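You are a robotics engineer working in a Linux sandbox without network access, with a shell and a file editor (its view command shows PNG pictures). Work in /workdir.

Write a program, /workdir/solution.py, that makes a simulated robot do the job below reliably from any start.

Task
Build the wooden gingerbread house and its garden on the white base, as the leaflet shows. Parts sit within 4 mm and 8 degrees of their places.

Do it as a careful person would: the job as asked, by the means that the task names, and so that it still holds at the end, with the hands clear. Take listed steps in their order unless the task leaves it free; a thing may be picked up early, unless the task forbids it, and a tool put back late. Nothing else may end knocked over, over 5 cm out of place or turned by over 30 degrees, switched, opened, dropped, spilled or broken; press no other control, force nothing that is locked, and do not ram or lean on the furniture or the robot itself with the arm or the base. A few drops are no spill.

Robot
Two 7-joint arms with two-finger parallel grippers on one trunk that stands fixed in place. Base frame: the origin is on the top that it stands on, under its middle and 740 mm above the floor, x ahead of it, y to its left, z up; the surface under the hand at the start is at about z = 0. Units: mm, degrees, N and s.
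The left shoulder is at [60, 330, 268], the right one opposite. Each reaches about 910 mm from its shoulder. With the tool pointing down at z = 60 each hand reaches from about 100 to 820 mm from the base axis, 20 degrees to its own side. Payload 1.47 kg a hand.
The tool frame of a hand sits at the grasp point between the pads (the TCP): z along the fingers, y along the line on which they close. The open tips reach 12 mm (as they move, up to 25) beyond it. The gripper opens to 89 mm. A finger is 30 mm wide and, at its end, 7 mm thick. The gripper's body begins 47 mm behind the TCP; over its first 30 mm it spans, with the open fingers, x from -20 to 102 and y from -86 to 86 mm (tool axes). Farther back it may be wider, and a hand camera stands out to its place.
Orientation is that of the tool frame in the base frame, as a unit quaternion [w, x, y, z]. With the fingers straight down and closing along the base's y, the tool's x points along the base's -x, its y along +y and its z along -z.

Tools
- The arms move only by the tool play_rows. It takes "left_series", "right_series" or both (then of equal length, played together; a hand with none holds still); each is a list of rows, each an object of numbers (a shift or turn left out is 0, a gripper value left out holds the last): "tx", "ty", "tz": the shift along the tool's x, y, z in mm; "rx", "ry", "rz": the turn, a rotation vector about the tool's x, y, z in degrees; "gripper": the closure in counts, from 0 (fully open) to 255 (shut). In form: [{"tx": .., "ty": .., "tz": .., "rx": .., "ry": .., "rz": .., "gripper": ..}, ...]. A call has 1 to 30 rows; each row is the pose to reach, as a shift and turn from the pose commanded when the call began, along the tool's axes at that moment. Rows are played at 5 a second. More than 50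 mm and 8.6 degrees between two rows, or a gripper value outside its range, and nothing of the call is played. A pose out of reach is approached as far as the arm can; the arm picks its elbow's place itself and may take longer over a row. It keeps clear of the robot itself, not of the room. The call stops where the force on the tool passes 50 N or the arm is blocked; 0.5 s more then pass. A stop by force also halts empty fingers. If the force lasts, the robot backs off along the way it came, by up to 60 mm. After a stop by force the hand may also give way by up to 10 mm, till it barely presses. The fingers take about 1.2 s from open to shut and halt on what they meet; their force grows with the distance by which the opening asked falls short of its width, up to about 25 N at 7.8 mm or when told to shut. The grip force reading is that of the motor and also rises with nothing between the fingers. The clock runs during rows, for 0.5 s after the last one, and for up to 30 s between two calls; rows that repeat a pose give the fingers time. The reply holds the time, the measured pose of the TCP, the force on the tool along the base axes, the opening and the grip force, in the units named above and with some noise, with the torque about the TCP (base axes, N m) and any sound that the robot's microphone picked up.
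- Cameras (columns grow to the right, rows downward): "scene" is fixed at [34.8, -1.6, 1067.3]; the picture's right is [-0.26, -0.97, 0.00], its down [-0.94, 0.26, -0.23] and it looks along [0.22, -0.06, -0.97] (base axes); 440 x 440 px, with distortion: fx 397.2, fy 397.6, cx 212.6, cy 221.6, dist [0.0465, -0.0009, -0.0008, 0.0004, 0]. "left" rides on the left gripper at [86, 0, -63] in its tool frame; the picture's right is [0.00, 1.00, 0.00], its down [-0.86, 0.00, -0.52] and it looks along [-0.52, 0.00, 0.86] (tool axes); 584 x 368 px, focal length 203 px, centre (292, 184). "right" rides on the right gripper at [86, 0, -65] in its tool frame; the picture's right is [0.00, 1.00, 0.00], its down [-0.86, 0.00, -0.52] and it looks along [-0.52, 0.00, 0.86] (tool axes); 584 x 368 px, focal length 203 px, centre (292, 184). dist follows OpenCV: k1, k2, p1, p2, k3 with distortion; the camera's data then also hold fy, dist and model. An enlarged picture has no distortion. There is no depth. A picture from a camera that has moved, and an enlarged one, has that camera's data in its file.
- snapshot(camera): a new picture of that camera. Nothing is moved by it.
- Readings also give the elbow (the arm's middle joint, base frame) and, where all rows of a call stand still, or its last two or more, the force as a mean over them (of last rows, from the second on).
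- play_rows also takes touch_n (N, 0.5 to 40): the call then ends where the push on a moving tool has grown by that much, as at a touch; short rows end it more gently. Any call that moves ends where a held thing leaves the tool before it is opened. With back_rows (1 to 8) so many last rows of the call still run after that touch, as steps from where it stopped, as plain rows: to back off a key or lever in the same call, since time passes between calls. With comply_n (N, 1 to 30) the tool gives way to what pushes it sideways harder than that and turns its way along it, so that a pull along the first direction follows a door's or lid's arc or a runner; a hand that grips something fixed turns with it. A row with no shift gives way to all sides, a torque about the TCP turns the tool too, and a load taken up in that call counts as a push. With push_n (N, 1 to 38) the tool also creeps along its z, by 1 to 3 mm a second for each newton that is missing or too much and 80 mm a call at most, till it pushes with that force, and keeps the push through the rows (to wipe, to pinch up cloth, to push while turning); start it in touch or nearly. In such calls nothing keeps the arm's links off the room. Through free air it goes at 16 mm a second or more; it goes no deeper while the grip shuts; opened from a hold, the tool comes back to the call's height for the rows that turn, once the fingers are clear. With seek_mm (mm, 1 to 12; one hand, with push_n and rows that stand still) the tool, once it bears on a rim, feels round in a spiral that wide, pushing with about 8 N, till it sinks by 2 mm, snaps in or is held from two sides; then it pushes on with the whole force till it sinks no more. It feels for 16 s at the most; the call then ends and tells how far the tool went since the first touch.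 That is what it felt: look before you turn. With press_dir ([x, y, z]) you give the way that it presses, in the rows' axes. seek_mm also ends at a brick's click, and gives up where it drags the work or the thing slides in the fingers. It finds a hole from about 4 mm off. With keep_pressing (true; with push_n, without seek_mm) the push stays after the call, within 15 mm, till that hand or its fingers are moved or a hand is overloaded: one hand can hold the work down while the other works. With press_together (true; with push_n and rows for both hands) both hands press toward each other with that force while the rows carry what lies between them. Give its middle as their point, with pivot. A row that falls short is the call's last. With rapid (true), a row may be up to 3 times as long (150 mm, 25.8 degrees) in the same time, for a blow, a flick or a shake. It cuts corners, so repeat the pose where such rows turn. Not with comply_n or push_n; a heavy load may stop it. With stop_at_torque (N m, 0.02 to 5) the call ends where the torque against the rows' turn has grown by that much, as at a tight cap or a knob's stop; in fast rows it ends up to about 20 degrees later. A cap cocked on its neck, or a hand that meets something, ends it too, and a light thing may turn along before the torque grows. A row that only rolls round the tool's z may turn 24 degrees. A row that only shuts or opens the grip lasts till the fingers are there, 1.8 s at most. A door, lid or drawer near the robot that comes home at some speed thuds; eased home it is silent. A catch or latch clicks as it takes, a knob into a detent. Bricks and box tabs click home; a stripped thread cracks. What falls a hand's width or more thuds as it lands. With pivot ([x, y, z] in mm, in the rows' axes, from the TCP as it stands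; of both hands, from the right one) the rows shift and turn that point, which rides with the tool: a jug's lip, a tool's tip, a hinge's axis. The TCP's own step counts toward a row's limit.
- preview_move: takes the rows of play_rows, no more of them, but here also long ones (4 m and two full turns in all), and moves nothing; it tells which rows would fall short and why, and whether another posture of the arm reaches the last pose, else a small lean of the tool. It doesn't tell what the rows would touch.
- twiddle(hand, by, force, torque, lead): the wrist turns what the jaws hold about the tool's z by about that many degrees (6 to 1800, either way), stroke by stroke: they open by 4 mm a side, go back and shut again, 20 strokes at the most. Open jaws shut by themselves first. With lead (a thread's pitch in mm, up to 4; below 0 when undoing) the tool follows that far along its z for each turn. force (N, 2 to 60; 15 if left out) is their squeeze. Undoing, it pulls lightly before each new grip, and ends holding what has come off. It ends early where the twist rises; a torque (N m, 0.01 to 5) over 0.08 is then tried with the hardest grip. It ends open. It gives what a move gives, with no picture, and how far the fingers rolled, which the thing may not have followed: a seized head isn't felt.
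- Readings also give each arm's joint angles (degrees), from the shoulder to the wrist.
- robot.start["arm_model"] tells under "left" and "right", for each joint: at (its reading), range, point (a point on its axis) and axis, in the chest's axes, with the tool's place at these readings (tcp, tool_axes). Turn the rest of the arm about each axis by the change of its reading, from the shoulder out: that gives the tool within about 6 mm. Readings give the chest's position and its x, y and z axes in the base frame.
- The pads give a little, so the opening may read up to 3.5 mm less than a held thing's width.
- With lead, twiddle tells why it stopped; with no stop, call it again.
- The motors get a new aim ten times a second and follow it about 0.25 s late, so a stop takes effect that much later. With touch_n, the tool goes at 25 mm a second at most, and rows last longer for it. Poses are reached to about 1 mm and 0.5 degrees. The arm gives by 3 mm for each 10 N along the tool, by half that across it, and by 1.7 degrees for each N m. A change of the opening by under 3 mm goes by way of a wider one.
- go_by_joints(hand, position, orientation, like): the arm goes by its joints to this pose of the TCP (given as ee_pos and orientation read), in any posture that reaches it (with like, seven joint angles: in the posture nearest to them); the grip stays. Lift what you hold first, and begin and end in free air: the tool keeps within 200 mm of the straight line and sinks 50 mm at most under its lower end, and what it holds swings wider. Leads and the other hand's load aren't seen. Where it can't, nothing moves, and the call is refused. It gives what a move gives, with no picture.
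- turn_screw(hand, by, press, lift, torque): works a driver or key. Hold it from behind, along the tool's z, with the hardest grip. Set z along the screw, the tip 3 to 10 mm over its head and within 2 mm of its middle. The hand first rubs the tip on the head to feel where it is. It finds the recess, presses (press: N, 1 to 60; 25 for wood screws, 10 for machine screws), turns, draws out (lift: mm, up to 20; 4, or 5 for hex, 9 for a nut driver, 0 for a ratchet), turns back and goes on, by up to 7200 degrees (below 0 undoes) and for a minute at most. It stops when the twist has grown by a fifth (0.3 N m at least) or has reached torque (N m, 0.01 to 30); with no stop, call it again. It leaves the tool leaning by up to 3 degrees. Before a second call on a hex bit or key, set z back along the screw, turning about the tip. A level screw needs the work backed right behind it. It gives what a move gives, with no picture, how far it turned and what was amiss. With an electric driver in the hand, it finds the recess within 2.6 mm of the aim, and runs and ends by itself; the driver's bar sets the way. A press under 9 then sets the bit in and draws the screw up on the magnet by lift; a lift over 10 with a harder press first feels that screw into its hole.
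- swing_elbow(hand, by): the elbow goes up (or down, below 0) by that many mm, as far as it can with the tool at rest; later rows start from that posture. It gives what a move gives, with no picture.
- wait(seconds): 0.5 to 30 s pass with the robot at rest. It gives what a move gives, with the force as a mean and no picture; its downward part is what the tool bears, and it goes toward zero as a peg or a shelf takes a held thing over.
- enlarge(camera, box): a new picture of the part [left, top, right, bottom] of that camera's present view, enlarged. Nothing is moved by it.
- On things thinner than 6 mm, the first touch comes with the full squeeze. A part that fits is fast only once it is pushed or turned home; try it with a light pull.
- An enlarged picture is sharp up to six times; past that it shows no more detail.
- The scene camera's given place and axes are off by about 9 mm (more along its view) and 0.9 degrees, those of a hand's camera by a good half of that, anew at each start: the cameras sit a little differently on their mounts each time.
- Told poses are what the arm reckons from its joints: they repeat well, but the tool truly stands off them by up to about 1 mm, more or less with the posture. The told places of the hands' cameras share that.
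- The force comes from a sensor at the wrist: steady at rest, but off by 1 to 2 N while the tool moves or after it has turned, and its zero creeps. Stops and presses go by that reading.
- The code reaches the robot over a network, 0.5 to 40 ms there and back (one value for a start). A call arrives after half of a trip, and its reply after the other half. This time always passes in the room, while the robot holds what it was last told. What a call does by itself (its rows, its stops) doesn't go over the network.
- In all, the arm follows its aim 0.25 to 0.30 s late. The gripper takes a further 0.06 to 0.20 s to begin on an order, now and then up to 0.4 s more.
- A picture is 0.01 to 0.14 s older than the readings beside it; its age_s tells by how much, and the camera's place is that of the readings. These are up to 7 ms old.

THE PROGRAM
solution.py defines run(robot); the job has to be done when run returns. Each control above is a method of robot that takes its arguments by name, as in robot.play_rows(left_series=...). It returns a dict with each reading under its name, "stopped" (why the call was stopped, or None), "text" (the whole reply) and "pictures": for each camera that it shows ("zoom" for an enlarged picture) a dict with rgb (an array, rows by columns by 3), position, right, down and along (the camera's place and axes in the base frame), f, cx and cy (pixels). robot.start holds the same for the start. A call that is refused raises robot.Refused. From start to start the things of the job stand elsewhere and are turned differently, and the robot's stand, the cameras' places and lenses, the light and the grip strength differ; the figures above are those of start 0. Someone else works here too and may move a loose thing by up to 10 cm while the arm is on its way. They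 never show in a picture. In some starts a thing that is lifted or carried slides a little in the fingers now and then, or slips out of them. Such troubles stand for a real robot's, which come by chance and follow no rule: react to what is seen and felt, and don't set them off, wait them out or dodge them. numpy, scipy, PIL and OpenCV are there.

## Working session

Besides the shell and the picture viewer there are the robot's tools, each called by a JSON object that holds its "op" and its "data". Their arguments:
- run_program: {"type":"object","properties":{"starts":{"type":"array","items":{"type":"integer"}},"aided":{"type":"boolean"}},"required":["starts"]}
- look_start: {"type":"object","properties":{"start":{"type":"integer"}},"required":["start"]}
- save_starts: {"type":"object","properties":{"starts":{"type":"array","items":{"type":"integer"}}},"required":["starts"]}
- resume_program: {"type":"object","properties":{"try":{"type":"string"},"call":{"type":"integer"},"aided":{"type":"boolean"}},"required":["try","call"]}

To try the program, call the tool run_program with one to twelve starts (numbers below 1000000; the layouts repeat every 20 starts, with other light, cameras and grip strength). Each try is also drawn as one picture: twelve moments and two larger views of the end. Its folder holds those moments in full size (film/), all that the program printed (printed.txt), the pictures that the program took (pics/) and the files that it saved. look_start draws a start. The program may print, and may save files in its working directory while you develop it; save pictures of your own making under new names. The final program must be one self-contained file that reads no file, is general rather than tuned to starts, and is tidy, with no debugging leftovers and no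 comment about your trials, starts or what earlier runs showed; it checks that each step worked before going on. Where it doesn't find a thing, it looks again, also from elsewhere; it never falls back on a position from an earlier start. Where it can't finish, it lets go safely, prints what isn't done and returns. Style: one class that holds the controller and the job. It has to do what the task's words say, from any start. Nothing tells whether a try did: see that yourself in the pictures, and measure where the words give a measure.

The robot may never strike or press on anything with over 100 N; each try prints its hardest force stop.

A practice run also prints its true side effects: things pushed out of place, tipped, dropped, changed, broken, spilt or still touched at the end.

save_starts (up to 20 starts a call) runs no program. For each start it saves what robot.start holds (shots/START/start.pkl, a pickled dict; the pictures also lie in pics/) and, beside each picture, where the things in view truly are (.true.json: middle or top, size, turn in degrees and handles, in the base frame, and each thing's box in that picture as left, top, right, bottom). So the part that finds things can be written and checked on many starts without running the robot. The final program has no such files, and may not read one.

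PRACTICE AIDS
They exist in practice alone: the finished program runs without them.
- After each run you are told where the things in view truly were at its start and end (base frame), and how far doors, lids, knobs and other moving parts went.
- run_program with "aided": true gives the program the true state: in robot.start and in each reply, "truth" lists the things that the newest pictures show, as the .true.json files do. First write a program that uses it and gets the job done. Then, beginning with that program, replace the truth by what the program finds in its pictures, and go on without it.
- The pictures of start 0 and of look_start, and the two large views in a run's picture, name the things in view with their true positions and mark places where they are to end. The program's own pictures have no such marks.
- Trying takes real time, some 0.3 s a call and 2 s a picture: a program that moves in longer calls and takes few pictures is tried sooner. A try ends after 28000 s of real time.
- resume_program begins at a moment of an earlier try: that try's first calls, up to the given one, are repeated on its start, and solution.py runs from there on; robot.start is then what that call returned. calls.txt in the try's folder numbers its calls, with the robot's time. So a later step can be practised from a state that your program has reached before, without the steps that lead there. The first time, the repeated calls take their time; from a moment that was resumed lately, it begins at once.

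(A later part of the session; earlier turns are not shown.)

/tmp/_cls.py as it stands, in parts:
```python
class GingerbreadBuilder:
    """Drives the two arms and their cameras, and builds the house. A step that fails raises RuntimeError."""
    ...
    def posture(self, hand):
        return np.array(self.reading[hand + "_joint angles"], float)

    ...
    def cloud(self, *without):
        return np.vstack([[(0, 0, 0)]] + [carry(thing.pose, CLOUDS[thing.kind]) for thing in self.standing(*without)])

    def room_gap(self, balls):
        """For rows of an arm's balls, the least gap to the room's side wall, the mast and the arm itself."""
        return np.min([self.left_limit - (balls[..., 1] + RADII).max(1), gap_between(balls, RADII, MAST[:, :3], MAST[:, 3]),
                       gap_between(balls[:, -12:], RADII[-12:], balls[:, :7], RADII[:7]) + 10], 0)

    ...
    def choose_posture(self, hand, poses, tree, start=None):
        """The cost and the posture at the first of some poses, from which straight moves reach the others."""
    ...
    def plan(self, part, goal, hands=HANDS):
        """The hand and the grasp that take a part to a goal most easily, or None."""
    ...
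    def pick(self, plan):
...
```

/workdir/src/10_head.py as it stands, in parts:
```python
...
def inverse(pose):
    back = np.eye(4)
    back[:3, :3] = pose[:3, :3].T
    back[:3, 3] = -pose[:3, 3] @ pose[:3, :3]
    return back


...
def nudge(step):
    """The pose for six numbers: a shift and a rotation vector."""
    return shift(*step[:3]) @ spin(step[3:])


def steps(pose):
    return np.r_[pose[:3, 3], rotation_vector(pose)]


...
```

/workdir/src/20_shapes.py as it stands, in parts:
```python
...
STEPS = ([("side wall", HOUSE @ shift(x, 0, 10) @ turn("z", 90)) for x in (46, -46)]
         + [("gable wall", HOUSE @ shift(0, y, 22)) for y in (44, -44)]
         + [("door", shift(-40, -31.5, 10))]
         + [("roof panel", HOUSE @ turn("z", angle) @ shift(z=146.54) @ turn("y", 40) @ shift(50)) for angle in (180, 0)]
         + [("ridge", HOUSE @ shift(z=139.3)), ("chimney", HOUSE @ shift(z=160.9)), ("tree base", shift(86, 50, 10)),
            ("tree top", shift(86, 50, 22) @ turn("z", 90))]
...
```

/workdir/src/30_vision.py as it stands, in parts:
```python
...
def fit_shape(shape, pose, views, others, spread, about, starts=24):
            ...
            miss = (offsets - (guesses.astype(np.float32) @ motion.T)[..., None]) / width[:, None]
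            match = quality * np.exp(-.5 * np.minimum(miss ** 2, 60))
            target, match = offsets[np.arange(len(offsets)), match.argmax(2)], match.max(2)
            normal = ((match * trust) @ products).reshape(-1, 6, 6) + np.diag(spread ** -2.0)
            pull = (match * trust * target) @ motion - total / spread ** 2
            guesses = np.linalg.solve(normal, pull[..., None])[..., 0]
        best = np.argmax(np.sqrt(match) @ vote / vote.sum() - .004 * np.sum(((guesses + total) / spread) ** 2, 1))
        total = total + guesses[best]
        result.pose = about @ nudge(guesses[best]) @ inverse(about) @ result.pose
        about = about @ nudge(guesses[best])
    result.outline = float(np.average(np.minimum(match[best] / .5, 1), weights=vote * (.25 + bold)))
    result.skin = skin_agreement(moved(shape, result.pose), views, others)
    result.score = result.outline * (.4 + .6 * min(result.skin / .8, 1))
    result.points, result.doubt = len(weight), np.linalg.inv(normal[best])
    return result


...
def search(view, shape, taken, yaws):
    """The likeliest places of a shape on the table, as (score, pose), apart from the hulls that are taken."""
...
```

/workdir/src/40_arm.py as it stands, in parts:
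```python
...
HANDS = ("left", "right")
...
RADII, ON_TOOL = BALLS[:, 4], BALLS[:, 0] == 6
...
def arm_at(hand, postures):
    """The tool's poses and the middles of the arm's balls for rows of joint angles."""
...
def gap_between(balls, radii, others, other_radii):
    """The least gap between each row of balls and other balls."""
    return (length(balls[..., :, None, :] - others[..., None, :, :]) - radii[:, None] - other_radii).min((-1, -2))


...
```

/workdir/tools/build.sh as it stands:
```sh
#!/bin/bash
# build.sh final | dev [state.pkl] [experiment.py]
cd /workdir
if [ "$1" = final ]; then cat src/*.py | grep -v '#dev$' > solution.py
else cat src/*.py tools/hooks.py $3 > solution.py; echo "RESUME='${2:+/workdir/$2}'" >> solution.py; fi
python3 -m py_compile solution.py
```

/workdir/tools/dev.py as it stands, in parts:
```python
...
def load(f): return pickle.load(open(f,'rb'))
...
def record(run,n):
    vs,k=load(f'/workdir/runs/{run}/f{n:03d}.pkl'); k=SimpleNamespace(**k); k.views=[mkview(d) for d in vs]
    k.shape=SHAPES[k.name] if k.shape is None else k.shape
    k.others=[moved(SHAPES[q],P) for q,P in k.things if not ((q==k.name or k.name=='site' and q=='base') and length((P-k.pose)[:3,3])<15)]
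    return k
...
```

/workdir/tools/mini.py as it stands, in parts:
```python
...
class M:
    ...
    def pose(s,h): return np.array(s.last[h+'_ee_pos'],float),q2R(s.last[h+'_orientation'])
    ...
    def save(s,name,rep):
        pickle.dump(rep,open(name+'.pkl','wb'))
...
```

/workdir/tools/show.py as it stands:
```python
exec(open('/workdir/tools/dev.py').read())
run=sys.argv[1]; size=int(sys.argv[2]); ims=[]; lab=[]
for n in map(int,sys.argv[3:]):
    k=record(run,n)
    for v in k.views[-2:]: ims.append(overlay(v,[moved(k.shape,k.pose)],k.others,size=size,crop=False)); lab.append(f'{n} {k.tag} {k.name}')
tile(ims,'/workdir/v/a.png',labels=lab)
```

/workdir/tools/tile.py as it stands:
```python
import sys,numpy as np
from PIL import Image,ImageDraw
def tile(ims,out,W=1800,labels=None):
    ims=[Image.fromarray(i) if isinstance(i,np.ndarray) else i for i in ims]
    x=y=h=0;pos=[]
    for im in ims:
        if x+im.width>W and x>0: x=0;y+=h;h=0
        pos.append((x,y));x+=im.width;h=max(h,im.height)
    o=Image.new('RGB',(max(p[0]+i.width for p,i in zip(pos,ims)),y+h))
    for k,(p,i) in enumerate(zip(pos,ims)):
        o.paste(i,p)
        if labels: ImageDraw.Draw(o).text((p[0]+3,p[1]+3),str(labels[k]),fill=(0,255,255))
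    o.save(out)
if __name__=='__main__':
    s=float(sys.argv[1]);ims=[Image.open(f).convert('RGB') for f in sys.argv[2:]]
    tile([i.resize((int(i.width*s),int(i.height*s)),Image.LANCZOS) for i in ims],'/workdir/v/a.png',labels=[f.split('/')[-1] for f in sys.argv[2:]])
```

```bash
cd /workdir; for s in 11 3; do grep -E "=====|lower|placed|site|CRASH|STOP|SOUND|end,|save" runs/022_start$s/log.txt | grep -v "save hover" | sed 's/ F\[.*//' | cut -c1-120 | tail -n +1 | awk 'NR>0' | grep -v "site site 0.[6789]"; done
```

```text
53 52s save step
53 52s ===== side wall left 28.61 [0.00 0.00 87.38 180.00 0.00 0.00]
80 112s lower [0.14 -0.16 -0.71 0.05 -0.11 -0.04]
86 117s placed side wall [-0.42 0.01 -0.88 -0.02 0.10 -0.29]
86 117s save step
86 117s ===== side wall left 57.27 [0.00 0.00 87.38 180.00 0.00 0.00]
113 152s lower [0.12 -0.34 -0.47 -0.00 -0.13 -0.06]
119 158s placed side wall [-0.29 0.00 -0.85 -0.13 0.21 -0.36]
119 158s save step
119 158s ===== gable wall left 20.19 [0.00 0.00 119.38 180.00 0.00 0.00]
146 196s lower [0.19 -1.21 -0.07 -0.34 -0.01 -0.25]
152 202s placed gable wall [0.33 0.24 -0.41 0.34 -0.01 -0.93]
152 202s save step
152 202s ===== gable wall left 18.43 [0.00 0.00 119.38 180.00 0.00 0.00]
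180 239s lower [0.66 -0.42 0.16 -0.07 -0.27 0.17]
186 245s placed gable wall [0.40 0.23 0.10 -0.14 -0.11 -0.73]
186 245s save step
186 245s ===== door right 117.66 [-0.00 17.95 51.22 116.40 116.40 -20.53]
216 283s lower [-0.11 -0.74 -0.63 -0.22 0.12 -0.11]
222 288s placed door [-0.16 0.17 -0.76 0.75 -0.02 0.04]
222 288s save step
222 288s ===== roof panel left 32.74 [-0.00 0.00 34.00 173.87 46.59 0.00]
250 326s lower [0.35 0.56 -0.32 0.16 -0.15 0.08]
256 331s placed roof panel [-0.39 -0.01 -1.19 0.25 -0.38 0.06]
256 331s save step
256 331s ===== roof panel left 28.95 [0.00 0.00 34.00 180.00 0.00 0.00]
282 366s lower [0.11 0.23 -1.04 -0.03 0.09 -0.34]
288 372s placed roof panel [0.34 -0.24 1.12 -0.18 1.20 -0.05]
288 372s save step
288 372s ===== ridge right 31.77 [-0.00 0.00 28.86 127.28 127.28 0.00]
310 398s #78 site site 0.51(0.58 0.63) n2458 [1.50 -0.09 1.95 0.21 -0.05 0.44]
314 406s lower [-0.34 -0.39 1.87 0.15 0.30 0.29]
315 407s lower [-0.28 -0.35 1.77 0.04 0.18 0.18]
320 413s #79 site site 0.19(0.21 0.63) n1289 [-0.18 0.33 0.06 0.35 -0.11 0.14]
320 413s CRASH Traceback (most recent call last):
    self.find_site(hand, [thing for thing in self.built() if thing is not part], views)
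  File "solution.py", line 1074, in find_site
320 413s end, real 549 s
53 54s save step
53 54s ===== side wall left 27.26 [0.00 0.00 87.38 180.00 0.00 0.00]
80 110s lower [-0.10 -0.01 0.28 0.23 0.23 -0.11]
86 115s placed side wall [-0.04 0.09 -0.60 0.11 0.20 -0.24]
86 115s save step
86 115s ===== side wall left 58.80 [0.00 0.00 87.38 180.00 0.00 0.00]
112 146s lower [-0.29 -0.26 0.48 -0.12 0.18 -0.17]
118 152s placed side wall [-0.25 0.26 -0.46 0.14 -0.03 -0.27]
118 152s save step
118 152s ===== gable wall left 46.73 [0.00 0.00 119.38 180.00 0.00 0.00]
145 190s lower [0.60 0.09 0.10 -0.11 0.01 -0.23]
151 196s placed gable wall [0.54 0.01 -0.10 0.01 0.03 -0.28]
151 196s save step
151 196s ===== gable wall left 23.09 [0.00 0.00 119.38 180.00 0.00 0.00]
179 232s lower [0.04 0.49 -0.06 0.05 -0.01 0.10]
185 238s placed gable wall [-0.14 0.76 -0.06 0.06 0.01 -0.26]
185 238s save step
185 238s ===== door right 124.04 [-0.00 17.95 51.22 116.40 116.40 -20.53]
213 273s lower [-0.22 -0.44 -0.45 0.14 0.04 0.12]
219 279s placed door [-0.27 0.07 -0.47 -0.17 -0.16 0.01]
219 279s save step
219 279s ===== roof panel left 33.32 [-0.00 0.00 34.00 155.88 90.00 0.00]
247 320s lower [0.21 0.36 -0.46 0.05 0.10 -0.30]
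253 326s placed roof panel [-0.20 0.31 0.40 0.14 -0.22 0.08]
253 326s save step
253 326s ===== roof panel left 34.01 [-0.00 0.00 34.00 173.87 46.59 0.00]
281 364s lower [-0.27 0.28 -0.27 -0.20 0.23 0.07]
287 369s placed roof panel [0.40 -0.09 -0.38 0.95 0.92 -0.43]
287 369s save step
287 369s ===== ridge right 35.51 [-0.00 0.00 29.94 127.28 127.28 0.00]
309 395s #78 site site 0.46(0.48 0.73) n2378 [0.28 0.44 3.39 -0.04 -0.26 -0.34]
313 403s lower [0.37 -0.44 -2.76 -0.02 0.15 0.08]
318 408s #79 site site 0.06(0.07 0.49) n937 [2.76 3.54 1.01 -0.07 -0.01 0.67]
318 408s CRASH Traceback (most recent call last):
    self.find_site(hand, [thing for thing in self.built() if thing is not part], views)
  File "solution.py", line 1074, in find_site
318 408s end, real 524 s
```

View /workdir/runs/022_start11/film.png

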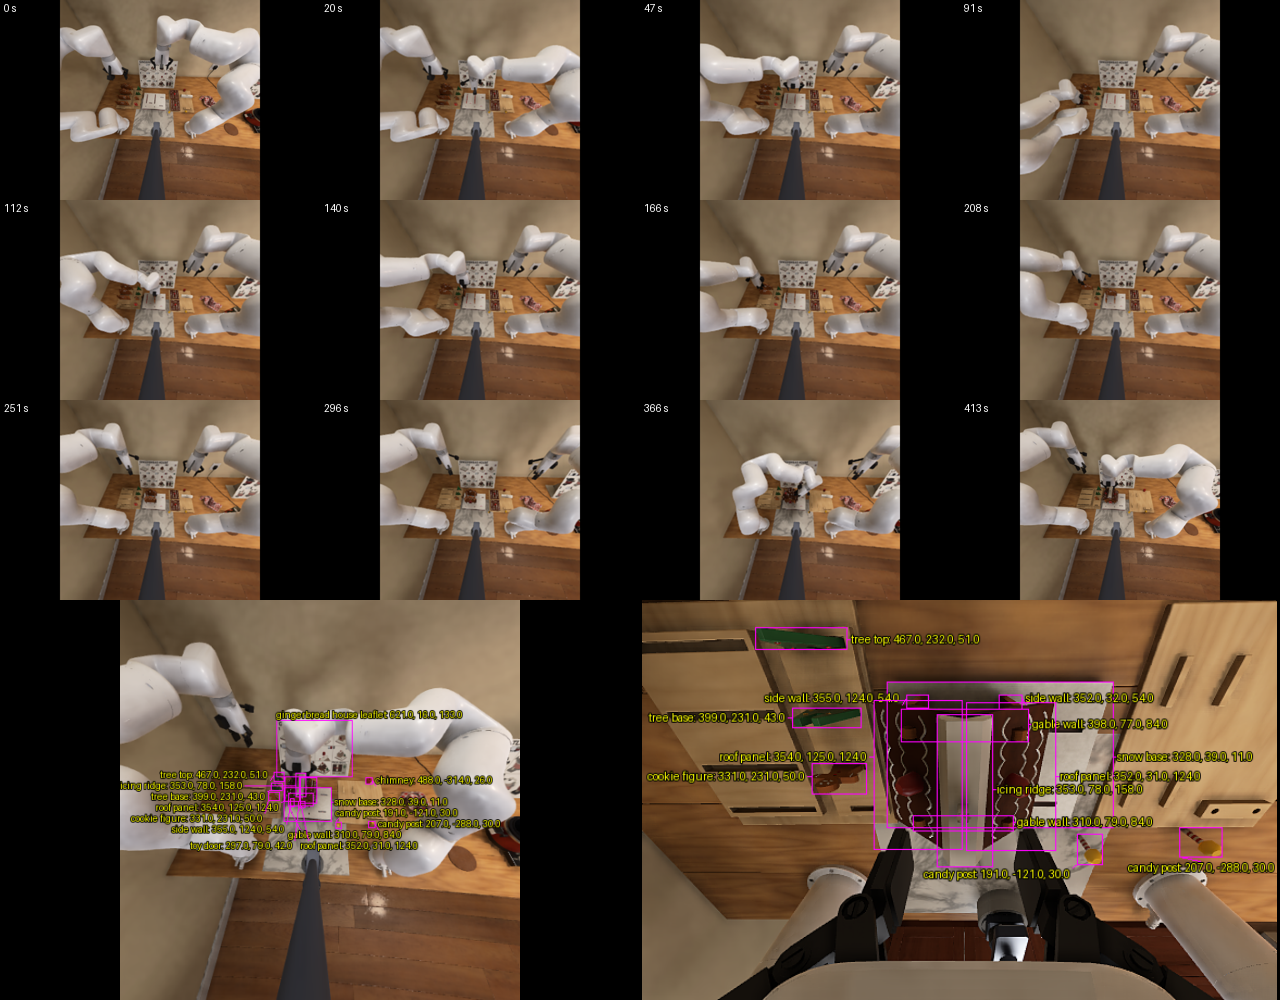

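```bash
cd /workdir; grep -E "#(5[4-9]|6[0-9]|7[0-9]) " runs/022_start11/log.txt | cut -c1-110; python3 tools/show.py 022_start11 640 78 79 76
```

```text
228 299s #54 look roof panel 0.88(0.89 0.79) n547 [-0.13 1.94 0.51 -0.27 -0.36 -0.39]
231 301s #55 look roof panel 0.82(0.86 0.74) n535 [0.06 -0.27 -0.37 -0.07 0.09 -0.04]
239 312s #56 held roof panel 0.65(0.76 0.61) n424 [-0.18 -0.18 -0.28 0.05 0.14 -0.10]
239 312s #57 held roof panel 0.65(0.76 0.61) n424 [-0.17 -0.18 -0.32 0.06 0.18 -0.10]
245 318s #58 held roof panel 0.65(0.76 0.61) n475 [-0.08 -0.02 0.16 0.03 -0.10 0.02]
245 318s #59 held roof panel 0.65(0.76 0.61) n475 [-0.08 -0.03 0.18 0.03 -0.14 0.01]
246 318s #60 site site 0.67(0.72 0.71) n1631 [0.32 0.92 -0.50 0.36 -0.18 -0.41]
255 331s #61 site site 0.69(0.70 0.79) n630 [-0.19 0.83 1.10 0.07 0.11 0.01]
256 331s #62 look roof panel 0.75(0.86 0.64) n521 [-0.48 -0.07 -1.19 0.25 -0.38 0.06]
261 340s #63 look roof panel 0.88(0.88 0.85) n525 [0.20 2.19 0.14 0.24 -0.03 -0.46]
264 342s #64 look roof panel 0.86(0.86 0.82) n503 [-0.12 -0.01 0.23 -0.04 -0.03 0.13]
272 354s #65 held roof panel 0.74(0.75 0.78) n435 [0.10 -0.67 0.11 -0.01 -0.23 0.12]
272 354s #66 held roof panel 0.74(0.75 0.78) n435 [0.09 -0.66 0.10 -0.00 -0.28 0.13]
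277 358s #67 held roof panel 0.76(0.77 0.77) n481 [-0.12 -0.07 -0.01 0.03 0.15 0.04]
277 358s #68 held roof panel 0.76(0.78 0.77) n481 [-0.13 -0.06 -0.01 0.03 0.17 0.04]
278 358s #69 site site 0.80(0.80 0.85) n737 [-1.26 -1.52 -0.06 -0.38 0.16 -0.49]
287 372s #70 site site 0.77(0.77 0.87) n424 [-0.74 0.35 -0.96 -0.15 -0.13 0.09]
288 372s #71 look roof panel 0.83(0.83 0.88) n482 [0.74 -0.21 0.93 -0.18 1.20 -0.05]
292 377s #72 look ridge 0.84(0.84 0.95) n244 [0.53 0.42 0.38 0.48 -0.61 0.11]
295 379s #73 look ridge 0.82(0.82 0.91) n244 [-0.06 0.24 -0.21 -0.05 -0.03 -0.00]
303 390s #74 held ridge 0.82(0.82 0.85) n218 [-0.30 0.08 0.01 -0.01 -0.23 -0.10]
303 390s #75 held ridge 0.83(0.83 0.85) n218 [-0.38 0.08 0.09 -0.02 -0.32 -0.10]
309 398s #76 held ridge 0.78(0.80 0.77) n255 [0.07 0.05 0.03 -0.06 0.07 -0.06]
309 398s #77 held ridge 0.78(0.80 0.77) n255 [0.08 0.05 0.03 -0.09 0.08 -0.06]
310 398s #78 site site 0.51(0.58 0.63) n2458 [1.50 -0.09 1.95 0.21 -0.05 0.44]
320 413s #79 site site 0.19(0.21 0.63) n1289 [-0.18 0.33 0.06 0.35 -0.11 0.14]
```

View /workdir/v/a.png

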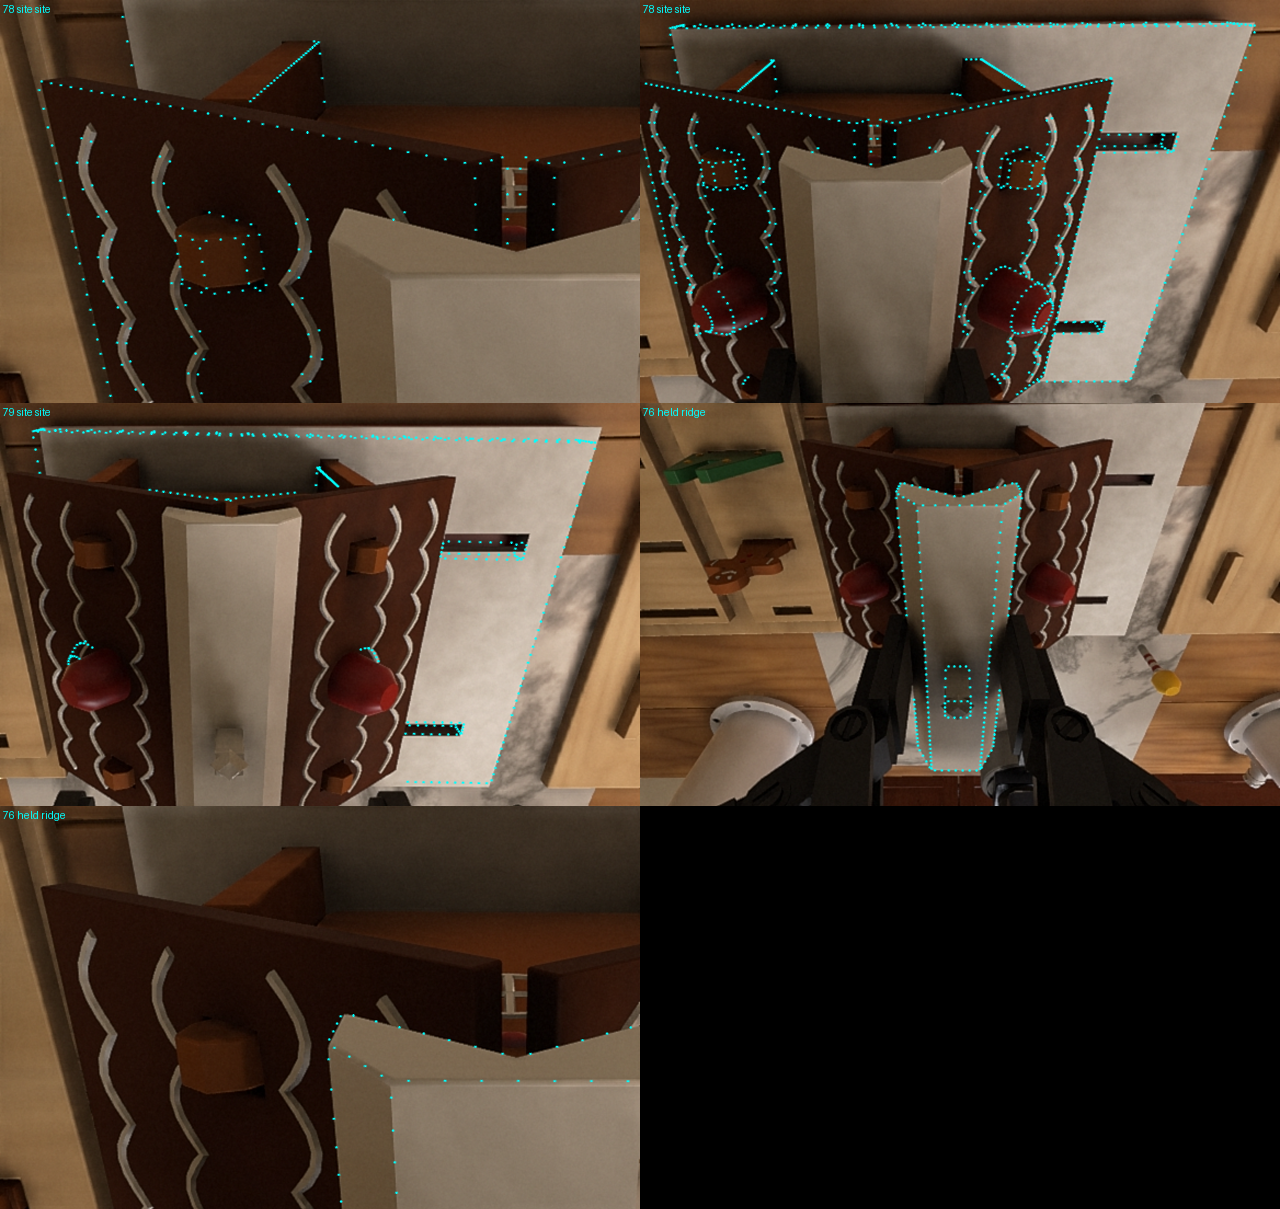

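```bash
cd /workdir; cat > /tmp/t.py <<'E'
exec(open('/workdir/tools/dev.py').read())
for n in (60,69,70,78,79):
    k=record('022_start11',n); R=k.pose[:3,:3]; print(n,abs(R@R.T-np.eye(3)).max())
E
python3 /tmp/t.py
```

```text
60 5.669792726425982e-06
69 0.00045906596002476263
70 0.0041249472404069065
78 0.03650947810740224
79 0.28430255830612505
```

```bash
cd /workdir; python3 - <<'E'
s=open('src/30_vision.py').read()
s=s.replace("result.pose = about @ nudge(guesses[best]) @ inverse(about) @ result.pose","result.pose = nudge(steps(about @ nudge(guesses[best]) @ inverse(about) @ result.pose))")
open('src/30_vision.py','w').write(s)
E
cat > tools/brief.sh <<'E'
#!/bin/bash
# brief.sh run-prefix : one line per step
for d in /workdir/runs/$1*; do python3 - $d <<'P'
import sys,re
d=sys.argv[1]; out=[]; cur=None
for l in open(d+'/log.txt'):
    w=l.split()
    if '=====' in l: cur=[w[0]+':'+w[3][:4]+('R' if 'right' in l else 'L'),0]; out.append(cur)
    elif ' lower ' in l and cur: cur[1]+=1
    elif re.search('STOP|SOUND|FAIL|Error|end,|NOTE',l) and 'raise' not in l: out.append(['<'+l.strip()[:110]+'>',None])
print(d.split('/')[-1],' '.join(a+('' if n in(None,1) else 'x%d'%n) for a,n in out))
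P
done
E
chmod +x tools/brief.sh; tools/build.sh dev
```

```text
(no output)
```

{"op": "run_program", "data": {"starts": [20,24,25,26,36,33]}}

```text
start 20: the program ran to its end; ended at 188 s after 140 calls; force stops 0; side effects: none; picture: runs/023_start20/film.png
truly, at the start (base frame, mm): snow base middle [306.0, -91.0, 11.0], turned -178.0 degrees; side wall middle [331.0, 268.0, 54.0], turned -95.0 degrees; side wall middle [263.0, 274.0, 54.0], turned -95.0 degrees; gable wall middle [467.0, 257.0, 72.0], turned -95.0 degrees; gable wall middle [399.0, 263.0, 72.0], turned -95.0 degrees; roof panel middle [182.0, -344.0, 19.0], turned -4.0 degrees; roof panel middle [425.0, -292.0, 33.0], turned -90.0 degrees; icing ridge middle [436.0, -415.0, 29.0], turned -90.0 degrees; chimney middle [255.0, -549.0, 16.0], turned -47.0 degrees; toy door middle [252.0, 138.0, 42.0], turned -95.0 degrees; tree base middle [387.0, 126.0, 43.0], turned -95.0 degrees; tree top middle [455.0, 121.0, 51.0], turned -95.0 degrees; cookie figure middle [320.0, 132.0, 50.0], turned -95.0 degrees; candy post middle [200.0, -497.0, 30.0], turned 39.0 degrees; candy post middle [478.0, -496.0, 30.0], turned -79.0 degrees; wall board middle [361.0, 214.0, 11.0], turned -95.0 degrees
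truly, at the end (base frame, mm): snow base middle [306.0, -91.0, 11.0], turned -178.0 degrees; side wall middle [394.0, -112.0, 54.0], turned -88.0 degrees; side wall middle [301.0, -116.0, 54.0], turned -87.0 degrees; gable wall middle [428.0, 246.0, 70.0], turned -94.0 degrees; gable wall middle [390.0, 264.0, 72.0], turned -95.0 degrees; roof panel middle [182.0, -344.0, 19.0], turned -4.0 degrees; roof panel middle [425.0, -292.0, 33.0], turned -90.0 degrees; icing ridge middle [436.0, -415.0, 29.0], turned -90.0 degrees; chimney middle [255.0, -549.0, 16.0], turned -47.0 degrees; toy door middle [252.0, 138.0, 42.0], turned -95.0 degrees; tree base middle [387.0, 126.0, 43.0], turned -95.0 degrees; tree top middle [455.0, 121.0, 51.0], turned -95.0 degrees; cookie figure middle [320.0, 132.0, 50.0], turned -95.0 degrees; candy post middle [200.0, -497.0, 30.0], turned 39.0 degrees; candy post middle [478.0, -496.0, 30.0], turned -79.0 degrees; wall board middle [361.0, 214.0, 11.0], turned -95.0 degrees
~~~~~~^^^^^^^^^^^
  File "solution.py", line 855, in follow
    raise RuntimeError(stopped)
RuntimeError: stopped (left hand): the held thing left the tool; the commanded pose is now the measured one

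start 24: the program ran to its end; ended at 250 s after 187 calls; force stops 0; side effects: none; picture: runs/023_start24/film.png
truly, at the start (base frame, mm): snow base middle [284.0, 24.0, 11.0], turned 0.0 degrees; side wall middle [320.0, 367.0, 54.0], turned -92.0 degrees; side wall middle [252.0, 368.0, 54.0], turned -92.0 degrees; gable wall middle [456.0, 363.0, 72.0], turned -92.0 degrees; gable wall middle [388.0, 365.0, 72.0], turned -92.0 degrees; roof panel middle [180.0, -191.0, 19.0], turned 33.0 degrees; roof panel middle [450.0, -398.0, 22.0], turned 103.0 degrees; icing ridge middle [509.0, -250.0, 27.0], turned -91.0 degrees; chimney middle [196.0, -324.0, 16.0], turned -179.0 degrees; toy door middle [248.0, 231.0, 42.0], turned -92.0 degrees; tree base middle [384.0, 228.0, 43.0], turned -92.0 degrees; tree top middle [452.0, 226.0, 51.0], turned -92.0 degrees; cookie figure middle [316.0, 230.0, 50.0], turned -92.0 degrees; candy post middle [486.0, -93.0, 30.0], turned -108.0 degrees; candy post middle [444.0, -73.0, 30.0], turned 151.0 degrees; wall board middle [353.0, 314.0, 11.0], turned -92.0 degrees
truly, at the end (base frame, mm): snow base middle [284.0, 24.0, 11.0], turned 0.0 degrees; side wall middle [198.0, 49.0, 54.0], turned 90.0 degrees; side wall middle [290.0, 50.0, 54.0], turned -90.0 degrees; gable wall middle [244.0, 5.0, 84.0], turned -179.0 degrees; gable wall middle [244.0, 93.0, 84.0], turned 0.0 degrees; roof panel middle [180.0, -191.0, 19.0], turned 33.0 degrees; roof panel middle [450.0, -398.0, 22.0], turned 103.0 degrees; icing ridge middle [509.0, -250.0, 27.0], turned -91.0 degrees; chimney middle [196.0, -324.0, 16.0], turned -179.0 degrees; toy door middle [248.0, 231.0, 42.0], turned -91.0 degrees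; tree base middle [384.0, 228.0, 43.0], turned -91.0 degrees; tree top middle [452.0, 226.0, 51.0], turned -91.0 degrees; cookie figure middle [316.0, 230.0, 50.0], turned -91.0 degrees; candy post middle [486.0, -93.0, 30.0], turned -108.0 degrees; candy post middle [444.0, -73.0, 30.0], turned 151.0 degrees; roof board middle [355.0, -260.0, 11.0], turned -90.0 degrees
lf.travel(hand, posture)
    ~~~~~~~~~~~^^^^^^^^^^^^^^^
  File "solution.py", line 874, in travel
    raise RuntimeError(f"no free way for the {hand} arm")
RuntimeError: no free way for the right arm

start 25: the program ran to its end; ended at 254 s after 191 calls; force stops 0; side effects: none; picture: runs/023_start25/film.png
truly, at the start (base frame, mm): snow base middle [313.0, 64.0, 11.0], turned 2.0 degrees; side wall middle [321.0, 372.0, 54.0], turned -90.0 degrees; side wall middle [253.0, 372.0, 54.0], turned -90.0 degrees; gable wall middle [457.0, 372.0, 72.0], turned -90.0 degrees; gable wall middle [389.0, 372.0, 72.0], turned -90.0 degrees; roof panel middle [132.0, -168.0, 18.0], turned -106.0 degrees; roof panel middle [408.0, -185.0, 33.0], turned -83.0 degrees; icing ridge middle [335.0, -352.0, 29.0], turned -14.0 degrees; chimney middle [447.0, -306.0, 26.0], turned 103.0 degrees; toy door middle [253.0, 235.0, 42.0], turned -90.0 degrees; tree base middle [389.0, 235.0, 43.0], turned -90.0 degrees; tree top middle [457.0, 235.0, 51.0], turned -90.0 degrees; cookie figure middle [321.0, 235.0, 50.0], turned -90.0 degrees; candy post middle [406.0, -108.0, 30.0], turned -151.0 degrees; candy post middle [278.0, -75.0, 30.0], turned 86.0 degrees; gingerbread house leaflet middle [629.0, 22.0, 133.0], turned -89.0 degrees
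truly, at the end (base frame, mm): snow base middle [313.0, 64.0, 11.0], turned 2.0 degrees; side wall middle [227.0, 86.0, 54.0], turned -88.0 degrees; side wall middle [319.0, 89.0, 54.0], turned -88.0 degrees; gable wall middle [274.0, 43.0, 84.0], turned -178.0 degrees; gable wall middle [272.0, 131.0, 84.0], turned -179.0 degrees; roof panel middle [132.0, -168.0, 18.0], turned -106.0 degrees; roof panel middle [408.0, -185.0, 33.0], turned -83.0 degrees; icing ridge middle [335.0, -352.0, 29.0], turned -14.0 degrees; chimney middle [447.0, -306.0, 26.0], turned 103.0 degrees; toy door middle [253.0, 235.0, 42.0], turned -90.0 degrees; tree base middle [389.0, 235.0, 43.0], turned -90.0 degrees; tree top middle [457.0, 235.0, 51.0], turned -90.0 degrees; cookie figure middle [321.0, 235.0, 50.0], turned -90.0 degrees; candy post middle [406.0, -108.0, 30.0], turned -151.0 degrees; candy post middle [278.0, -75.0, 30.0], turned 86.0 degrees; roof board middle [347.0, -261.0, 11.0], turned -83.0 degrees
lf.travel(hand, posture)
    ~~~~~~~~~~~^^^^^^^^^^^^^^^
  File "solution.py", line 874, in travel
    raise RuntimeError(f"no free way for the {hand} arm")
RuntimeError: no free way for the right arm

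start 26: the program ran to its end; ended at 379 s after 292 calls; force stops 0; side effects: none; picture: runs/023_start26/film.png
truly, at the start (base frame, mm): snow base middle [336.0, 26.0, 11.0], turned -90.0 degrees; side wall middle [328.0, 365.0, 54.0], turned -86.0 degrees; side wall middle [260.0, 360.0, 54.0], turned -86.0 degrees; gable wall middle [464.0, 376.0, 72.0], turned -86.0 degrees; gable wall middle [396.0, 370.0, 72.0], turned -86.0 degrees; roof panel middle [190.0, -215.0, 20.0], turned -59.0 degrees; roof panel middle [421.0, -208.0, 33.0], turned -88.0 degrees; icing ridge middle [500.0, -396.0, 27.0], turned -159.0 degrees; chimney middle [285.0, -447.0, 16.0], turned 88.0 degrees; toy door middle [271.0, 223.0, 42.0], turned -86.0 degrees; tree base middle [407.0, 234.0, 43.0], turned -86.0 degrees; tree top middle [474.0, 239.0, 51.0], turned -86.0 degrees; cookie figure middle [339.0, 228.0, 50.0], turned -86.0 degrees; candy post middle [183.0, -68.0, 30.0], turned 119.0 degrees; candy post middle [342.0, -306.0, 40.0], turned -165.0 degrees; gingerbread house leaflet middle [630.0, 30.0, 133.0], turned -90.0 degrees
truly, at the end (base frame, mm): snow base middle [336.0, 26.0, 11.0], turned -90.0 degrees; side wall middle [360.0, 112.0, 54.0], turned -180.0 degrees; side wall middle [361.0, 20.0, 54.0], turned -179.0 degrees; gable wall middle [316.0, 65.0, 84.0], turned -89.0 degrees; gable wall middle [404.0, 66.0, 84.0], turned 91.0 degrees; roof panel middle [361.0, 19.0, 124.0], turned -89.0 degrees; roof panel middle [360.0, 113.0, 124.0], turned -89.0 degrees; icing ridge middle [520.0, -485.0, 19.0], turned -171.0 degrees; chimney middle [285.0, -447.0, 16.0], turned 88.0 degrees; toy door middle [304.0, 66.0,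 42.0], turned -90.0 degrees; tree base middle [407.0, 234.0, 43.0], turned -86.0 degrees; tree top middle [474.0, 239.0, 51.0], turned -86.0 degrees; cookie figure middle [339.0, 228.0, 50.0], turned -86.0 degrees; candy post middle [183.0, -68.0, 30.0], turned 119.0 degrees; candy post middle [342.0, -306.0, 40.0], turned -165.0 degrees; roof board middle [353.0, -278.0, 11.0], turned -88.0 degrees
181, in build
    self.pick(plan)
    ~~~~~~~~~^^^^^^
  File "solution.py", line 1089, in pick
    raise RuntimeError(f"the {part.kind} isn't where it was")
RuntimeError: the ridge isn't where it was

start 36: the program ran to its end; ended at 252 s after 188 calls; force stops 0; side effects: none; picture: runs/023_start36/film.png
truly, at the start (base frame, mm): snow base middle [266.0, 75.0, 11.0], turned -94.0 degrees; side wall middle [279.0, 416.0, 54.0], turned -94.0 degrees; side wall middle [211.0, 420.0, 54.0], turned -94.0 degrees; gable wall middle [415.0, 407.0, 72.0], turned -94.0 degrees; gable wall middle [347.0, 411.0, 72.0], turned -94.0 degrees; roof panel middle [106.0, -175.0, 18.0], turned -24.0 degrees; roof panel middle [375.0, -142.0, 33.0], turned -90.0 degrees; icing ridge middle [349.0, -235.0, 29.0], turned -90.0 degrees; chimney middle [328.0, -370.0, 11.0], turned -173.0 degrees; toy door middle [203.0, 283.0, 42.0], turned -94.0 degrees; tree base middle [338.0, 274.0, 43.0], turned -94.0 degrees; tree top middle [406.0, 270.0, 51.0], turned -94.0 degrees; cookie figure middle [271.0, 279.0, 50.0], turned -94.0 degrees; candy post middle [257.0, -187.0, 40.0], turned 74.0 degrees; candy post middle [254.0, -281.0, 40.0], turned 70.0 degrees; gingerbread house leaflet middle [580.0, 80.0, 133.0], turned -90.0 degrees
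truly, at the end (base frame, mm): snow base middle [266.0, 75.0, 11.0], turned -94.0 degrees; side wall middle [296.0, 159.0, 54.0], turned 176.0 degrees; side wall middle [290.0, 67.0, 54.0], turned 176.0 degrees; gable wall middle [250.0, 115.0, 84.0], turned -93.0 degrees; gable wall middle [337.0, 109.0, 84.0], turned 86.0 degrees; roof panel middle [106.0, -175.0, 18.0], turned -24.0 degrees; roof panel middle [375.0, -142.0, 33.0], turned -90.0 degrees; icing ridge middle [349.0, -235.0, 29.0], turned -90.0 degrees; chimney middle [328.0, -370.0, 11.0], turned -173.0 degrees; toy door middle [203.0, 283.0, 42.0], turned -94.0 degrees; tree base middle [338.0, 274.0, 43.0], turned -94.0 degrees; tree top middle [406.0, 270.0, 51.0], turned -94.0 degrees; cookie figure middle [271.0, 279.0, 50.0], turned -94.0 degrees; candy post middle [257.0, -187.0, 40.0], turned 74.0 degrees; candy post middle [254.0, -281.0, 40.0], turned 70.0 degrees; wall board middle [310.0, 361.0, 11.0], turned -94.0 degrees
lf.travel(hand, posture)
    ~~~~~~~~~~~^^^^^^^^^^^^^^^
  File "solution.py", line 874, in travel
    raise RuntimeError(f"no free way for the {hand} arm")
RuntimeError: no free way for the right arm

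start 33: the program ran to its end; ended at 110 s after 70 calls; force stops 0; side effects: none; picture: runs/023_start33/film.png
truly, at the start (base frame, mm): snow base middle [273.0, -87.0, 11.0], turned -167.0 degrees; side wall middle [272.0, 247.0, 54.0], turned -88.0 degrees; side wall middle [204.0, 244.0, 54.0], turned -88.0 degrees; gable wall middle [408.0, 252.0, 72.0], turned -88.0 degrees; gable wall middle [340.0, 249.0, 72.0], turned -88.0 degrees; roof panel middle [235.0, -292.0, 33.0], turned -90.0 degrees; roof panel middle [375.0, -292.0, 33.0], turned -90.0 degrees; icing ridge middle [260.0, -525.0, 19.0], turned 83.0 degrees; chimney middle [144.0, -429.0, 16.0], turned -50.0 degrees; toy door middle [209.0, 107.0, 42.0], turned -88.0 degrees; tree base middle [344.0, 112.0, 43.0], turned -88.0 degrees; tree top middle [412.0, 115.0, 51.0], turned -88.0 degrees; cookie figure middle [276.0, 110.0, 50.0], turned -88.0 degrees; candy post middle [323.0, -455.0, 40.0], turned 107.0 degrees; candy post middle [150.0, -499.0, 30.0], turned 107.0 degrees; gingerbread house leaflet middle [578.0, -92.0, 133.0], turned -89.0 degrees
truly, at the end (base frame, mm): snow base middle [273.0, -87.0, 11.0], turned -167.0 degrees; side wall middle [272.0, 247.0, 54.0], turned -88.0 degrees; side wall middle [203.0, 248.0, 54.0], turned -88.0 degrees; gable wall middle [408.0, 252.0, 72.0], turned -88.0 degrees; gable wall middle [340.0, 249.0, 72.0], turned -88.0 degrees; roof panel middle [235.0, -292.0, 33.0], turned -90.0 degrees; roof panel middle [375.0, -292.0, 33.0], turned -90.0 degrees; icing ridge middle [260.0, -525.0, 19.0], turned 83.0 degrees; chimney middle [144.0, -429.0, 16.0], turned -50.0 degrees; toy door middle [209.0, 107.0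, 42.0], turned -88.0 degrees; tree base middle [344.0, 112.0, 43.0], turned -88.0 degrees; tree top middle [412.0, 115.0, 51.0], turned -88.0 degrees; cookie figure middle [276.0, 110.0, 50.0], turned -88.0 degrees; candy post middle [323.0, -455.0, 40.0], turned 107.0 degrees; candy post middle [150.0, -499.0, 30.0], turned 107.0 degrees; wall board middle [307.0, 196.0, 11.0], turned -88.0 degrees
~~~~~^^^^^^^^^^^
  File "solution.py", line 855, in follow
    raise RuntimeError(stopped)
RuntimeError: stopped (right hand): the held thing left the tool; the commanded pose is now the measured one
```

```bash
cd /workdir; tools/brief.sh 023
```

```text
023_start20 54:sideR 88:sideR 122:gablLx0 <140 188s STOP go_by_joints stopped (left hand): the held thing left the tool; the commanded pose is now the me> <RuntimeError: stopped (left hand): the held thing left the tool; the commanded pose is now the measured one> <140 188s end, real 319 s>
023_start24 53:sideL 86:sideL 119:gablL 152:gablL 186:doorRx0 <RuntimeError: no free way for the right arm> <187 250s end, real 413 s>
023_start25 53:sideL 86:sideLx3 124:gablL 157:gablL 190:doorRx0 <RuntimeError: no free way for the right arm> <191 254s end, real 412 s>
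023_start26 53:sideL 86:sideL 118:gablL 151:gablL 185:doorR 220:roofL 254:roofL 288:ridgRx0 <RuntimeError: the ridge isn't where it was> <292 379s end, real 614 s>
023_start33 53:sideRx0 <70 110s STOP go_by_joints stopped (right hand): the held thing left the tool; the commanded pose is now the me> <RuntimeError: stopped (right hand): the held thing left the tool; the commanded pose is now the measured one> <70 110s end, real 220 s>
023_start36 53:sideL 86:sideL 120:gablL 153:gablL 187:doorRx0 <RuntimeError: no free way for the right arm> <188 252s end, real 432 s>
```

```bash
cd /workdir; tail -9 runs/023_start20/calls.txt | cut -c1-250; tail -8 runs/023_start33/calls.txt | cut -c1-250; grep -E "held|grasp" runs/023_start20/log.txt runs/023_start33/log.txt | cut -c18-140; ls runs/023_start20 runs/023_start20/film | head -70 | tr '\n' ' '; python3 - <<'E'
from PIL import Image
a=Image.open('/workdir/runs/023_start20/film.png').crop((0,600,1280,1000)); b=Image.open('/workdir/runs/023_start33/film.png').crop((0,600,1280,1000))
c=Image.new('RGB',(1280,800)); c.paste(a,(0,0)); c.paste(b,(0,400)); c.save('/workdir/v/a.png')
E
```

```text
132 179.3 s play_rows
133 180.3 s wait
134 181.7 s play_rows
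135 182.6 s play_rows
136 183.7 s wait
137 183.7 s enlarge
138 185.7 s go_by_joints
139 186.7 s go_by_joints
140 187.6 s go_by_joints
63 103.2 s play_rows
64 104.8 s play_rows
65 105.8 s wait
66 107.2 s play_rows
67 108.2 s play_rows
68 109.2 s wait
69 109.2 s enlarge
70 110.1 s go_by_joints
log.txt:67 104s grasp [-0.09 0.41 0.27 -0.05 -0.15 -0.09] F[0.0, -0.3, 0.2] M[0.03, 0.01, 0.0] w8.0
log.txt:71 107s #11 held side wall 0.79(0.80 0.79) n143 [-0.04 0.50 0.05 0.07 -0.24 0.22]
log.txt:71 107s #12 held side wall 0.78(0.78 0.79) n143 [-0.37 0.47 0.39 0.10 -0.50 0.23]
log.txt:77 113s #13 held side wall 0.54(0.54 0.88) n195 [-0.07 -0.01 0.14 -0.08 0.12 0.02]
log.txt:77 113s #14 held side wall 0.90(0.90 0.90) n199 [0.51 -0.01 3.78 -0.08 0.08 0.05]
log.txt:100 144s grasp [0.30 0.33 -0.12 0.11 0.15 0.19] F[0.2, 0.1, 0.1] M[-0.02, 0.03, 0.0] w8.0
log.txt:104 147s #20 held side wall 0.78(0.78 0.79) n144 [-0.19 0.43 0.17 0.06 -0.12 0.42]
log.txt:104 147s #21 held side wall 0.79(0.79 0.82) n143 [-0.38 0.36 1.47 0.06 0.61 0.50]
log.txt:111 154s #22 held side wall 0.48(0.48 0.88) n196 [-0.04 0.05 0.30 0.02 0.21 -0.01]
log.txt:111 154s #23 held side wall 0.90(0.90 0.92) n198 [0.51 -0.01 5.48 -0.02 0.15 0.08]
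log.txt:133 180s grasp [0.16 0.17 0.05 -0.12 -0.24 -0.15] F[-0.2, -0.2, 0.2] M[0.03, -0.05, -0.01] w8.0
log.txt:137 184s #29 held gable wall 0.68(0.72 0.73) n143 [0.13 0.48 0.24 -0.11 0.10 0.08]
log.txt:137 184s #30 held gable wall 0.70(0.73 0.73) n143 [0.01 0.44 0.58 -0.12 0.14 0.10]
log.txt:140 188s STOP go_by_joints stopped (left hand): the held thing left the tool; the commanded pose is now the measure
log.txt:RuntimeError: stopped (left hand): the held thing left the tool; the commanded pose is now the measured one
log.txt:65 106s grasp [-0.05 0.03 0.67 -0.02 -0.19 -0.03] F[0.0, 0.1, -0.1] M[-0.02, 0.0, 0.01] w8.1
log.txt:69 109s #11 held side wall 0.21(0.23 0.67) n114 [-0.06 -0.79 0.00 0.03 -0.02 -0.25]
log.txt:69 109s #12 held side wall 0.37(0.37 0.79) n110 [-0.04 -0.71 2.14 0.05 5.73 -0.38]
log.txt:70 110s STOP go_by_joints stopped (right hand): the held thing left the tool; the commanded pose is now the measure
log.txt:RuntimeError: stopped (right hand): the held thing left the tool; the commanded pose is now the measured one
runs/023_start20: calls.txt f001.pkl f002.pkl f003.pkl f004.pkl f005.pkl f006.pkl f007.pkl f008.pkl f009.pkl f010.pkl f011.pkl f012.pkl f013.pkl f014.pkl f015.pkl f016.pkl f017.pkl f018.pkl f019.pkl f020.pkl f021.pkl f022.pkl f023.pkl f024.pkl f025.pkl f026.pkl f027.pkl f028.pkl f029.pkl f030.pkl film film.png log.txt pics printed.txt solution.py start.pkl state112.pkl state122.pkl state54.pkl state78.pkl state88.pkl survey.pkl  runs/023_start20/film: 00_0s.png 01_16s.png 02_31s.png 03_43s.png 04_87s.png 05_101s.png 06_107s.png 07_120s.png 08_134s.png 09_151s.png 10_170s.png 11_188s.png 
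```

View /workdir/v/a.png

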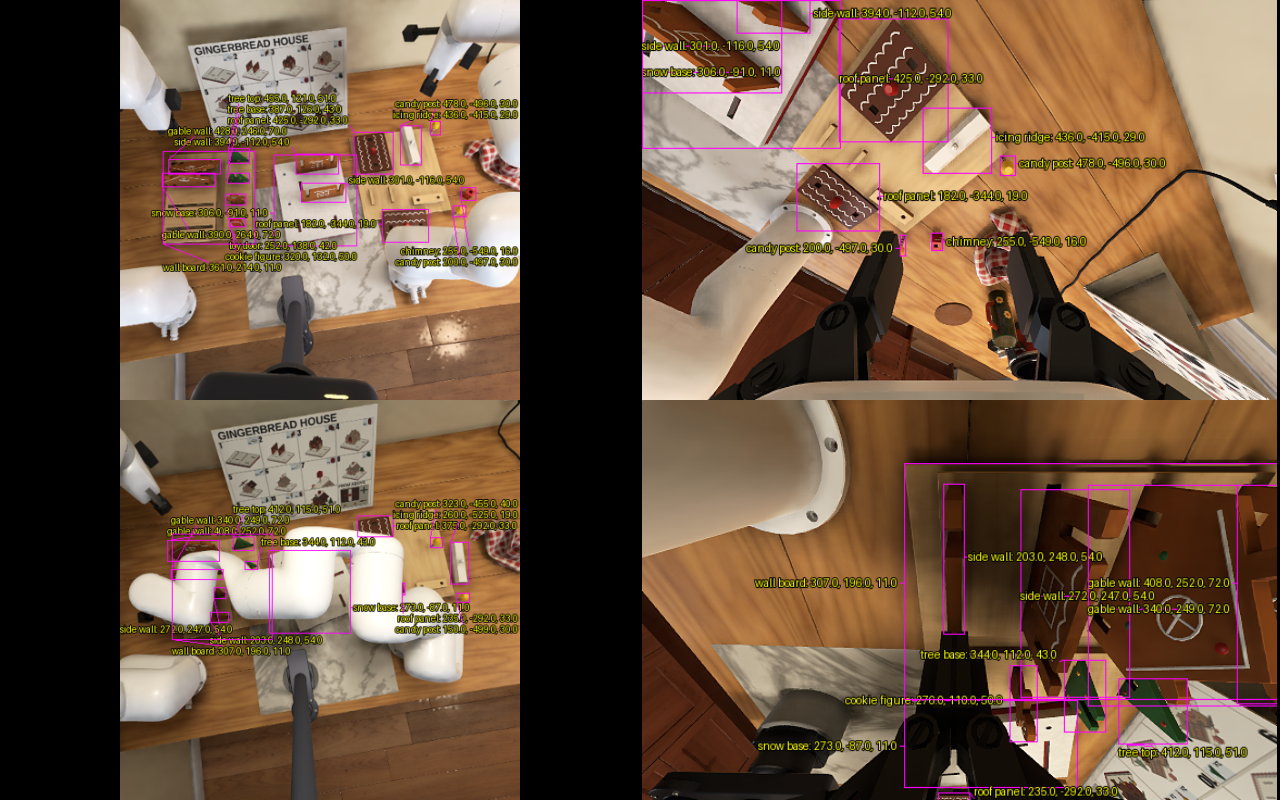

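```bash
cd /workdir; cat > /tmp/t.py <<'E'
exec(open('/workdir/tools/dev.py').read())
for run,n in (('023_start24',186),('023_start25',190),('023_start36',187)):
    b=GingerbreadBuilder(SimpleNamespace(start=load(f'runs/{run}/start.pkl'))); vars(b).update(load(f'runs/{run}/state{n}.pkl'))
    tree=cKDTree(b.cloud())
    for h in HANDS: b.reading[h+'_joint angles']=b.choose_posture(h,[b.tool[h]],tree)[1]
    p=b.plan([t for t in b.things if t.kind=='door'][0],b.base.pose@STEPS[4][1])
    q=b.choose_posture('right',p.pick.poses,tree)[1]; print(run,b.left_limit,b.posture('right'),q,p.pick.poses[0][:3,3])
    balls=arm_at('right',np.linspace(b.posture('right'),q,9)[1:])[1]
    for swing in range(10,-91,-10):
        th=arm_at('left',np.array([swing, -15, 0, 118, 0, 77, b.posture('left')[6]]))[1]
        print('  ',swing,round(gap_between(balls,RADII,th,RADII).min()),round(b.room_gap(th)[0]),end=';')
    print()
print(b.limits)
E
python3 /tmp/t.py
```

```text
023_start24 563.3556007185119 [   9.81  -14.99    0.36  118.1    -0.06   76.85 -136.  ] [ 64.38  26.45  20.49 101.26 -35.21  56.77 -76.  ] [205.39 230.38 131.7 ]
   10 -7 104;   0 -20 107;   -10 -33 51;   -20 -46 -21;   -30 -57 -86;   -40 -64 -142;   -50 -66 -187;   -60 -61 -221;   -70 -52 -242;   -80 -40 -249;   -90 -27 -248;
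023_start25 570.7732258741032 [  15.08  -15.18   -4.43  118.17   -1.25   76.87 -134.  ] [ 67.54  26.99  16.59  99.92 -33.46  56.2  -78.  ] [208.88 236.42 131.7 ]
   10 -5 111;   0 -18 115;   -10 -31 62;   -20 -44 -11;   -30 -56 -78;   -40 -65 -135;   -50 -68 -183;   -60 -65 -218;   -70 -57 -240;   -80 -45 -248;   -90 -32 -243;
023_start36 610.5198918377786 [   9.28  -14.71    0.85  117.72    0.17   77.14 -136.  ] [ 64.31  38.86  31.54  84.83 -42.68  68.58 -68.  ] [159.32 283.08 131.7 ]
   10 -48 151;   0 -55 155;   -10 -61 125;   -20 -68 61;   -30 -79 -4;   -40 -87 -63;   -50 -92 -112;   -60 -90 -151;   -70 -83 -178;   -80 -73 -197;   -90 -63 -215;
[[-175.  175.]
 [-116.  118.]
 [-175.  175.]
 [  -3.  181.]
 [-175.  175.]
 [ -95.  178.]
 [-175.  175.]]
```

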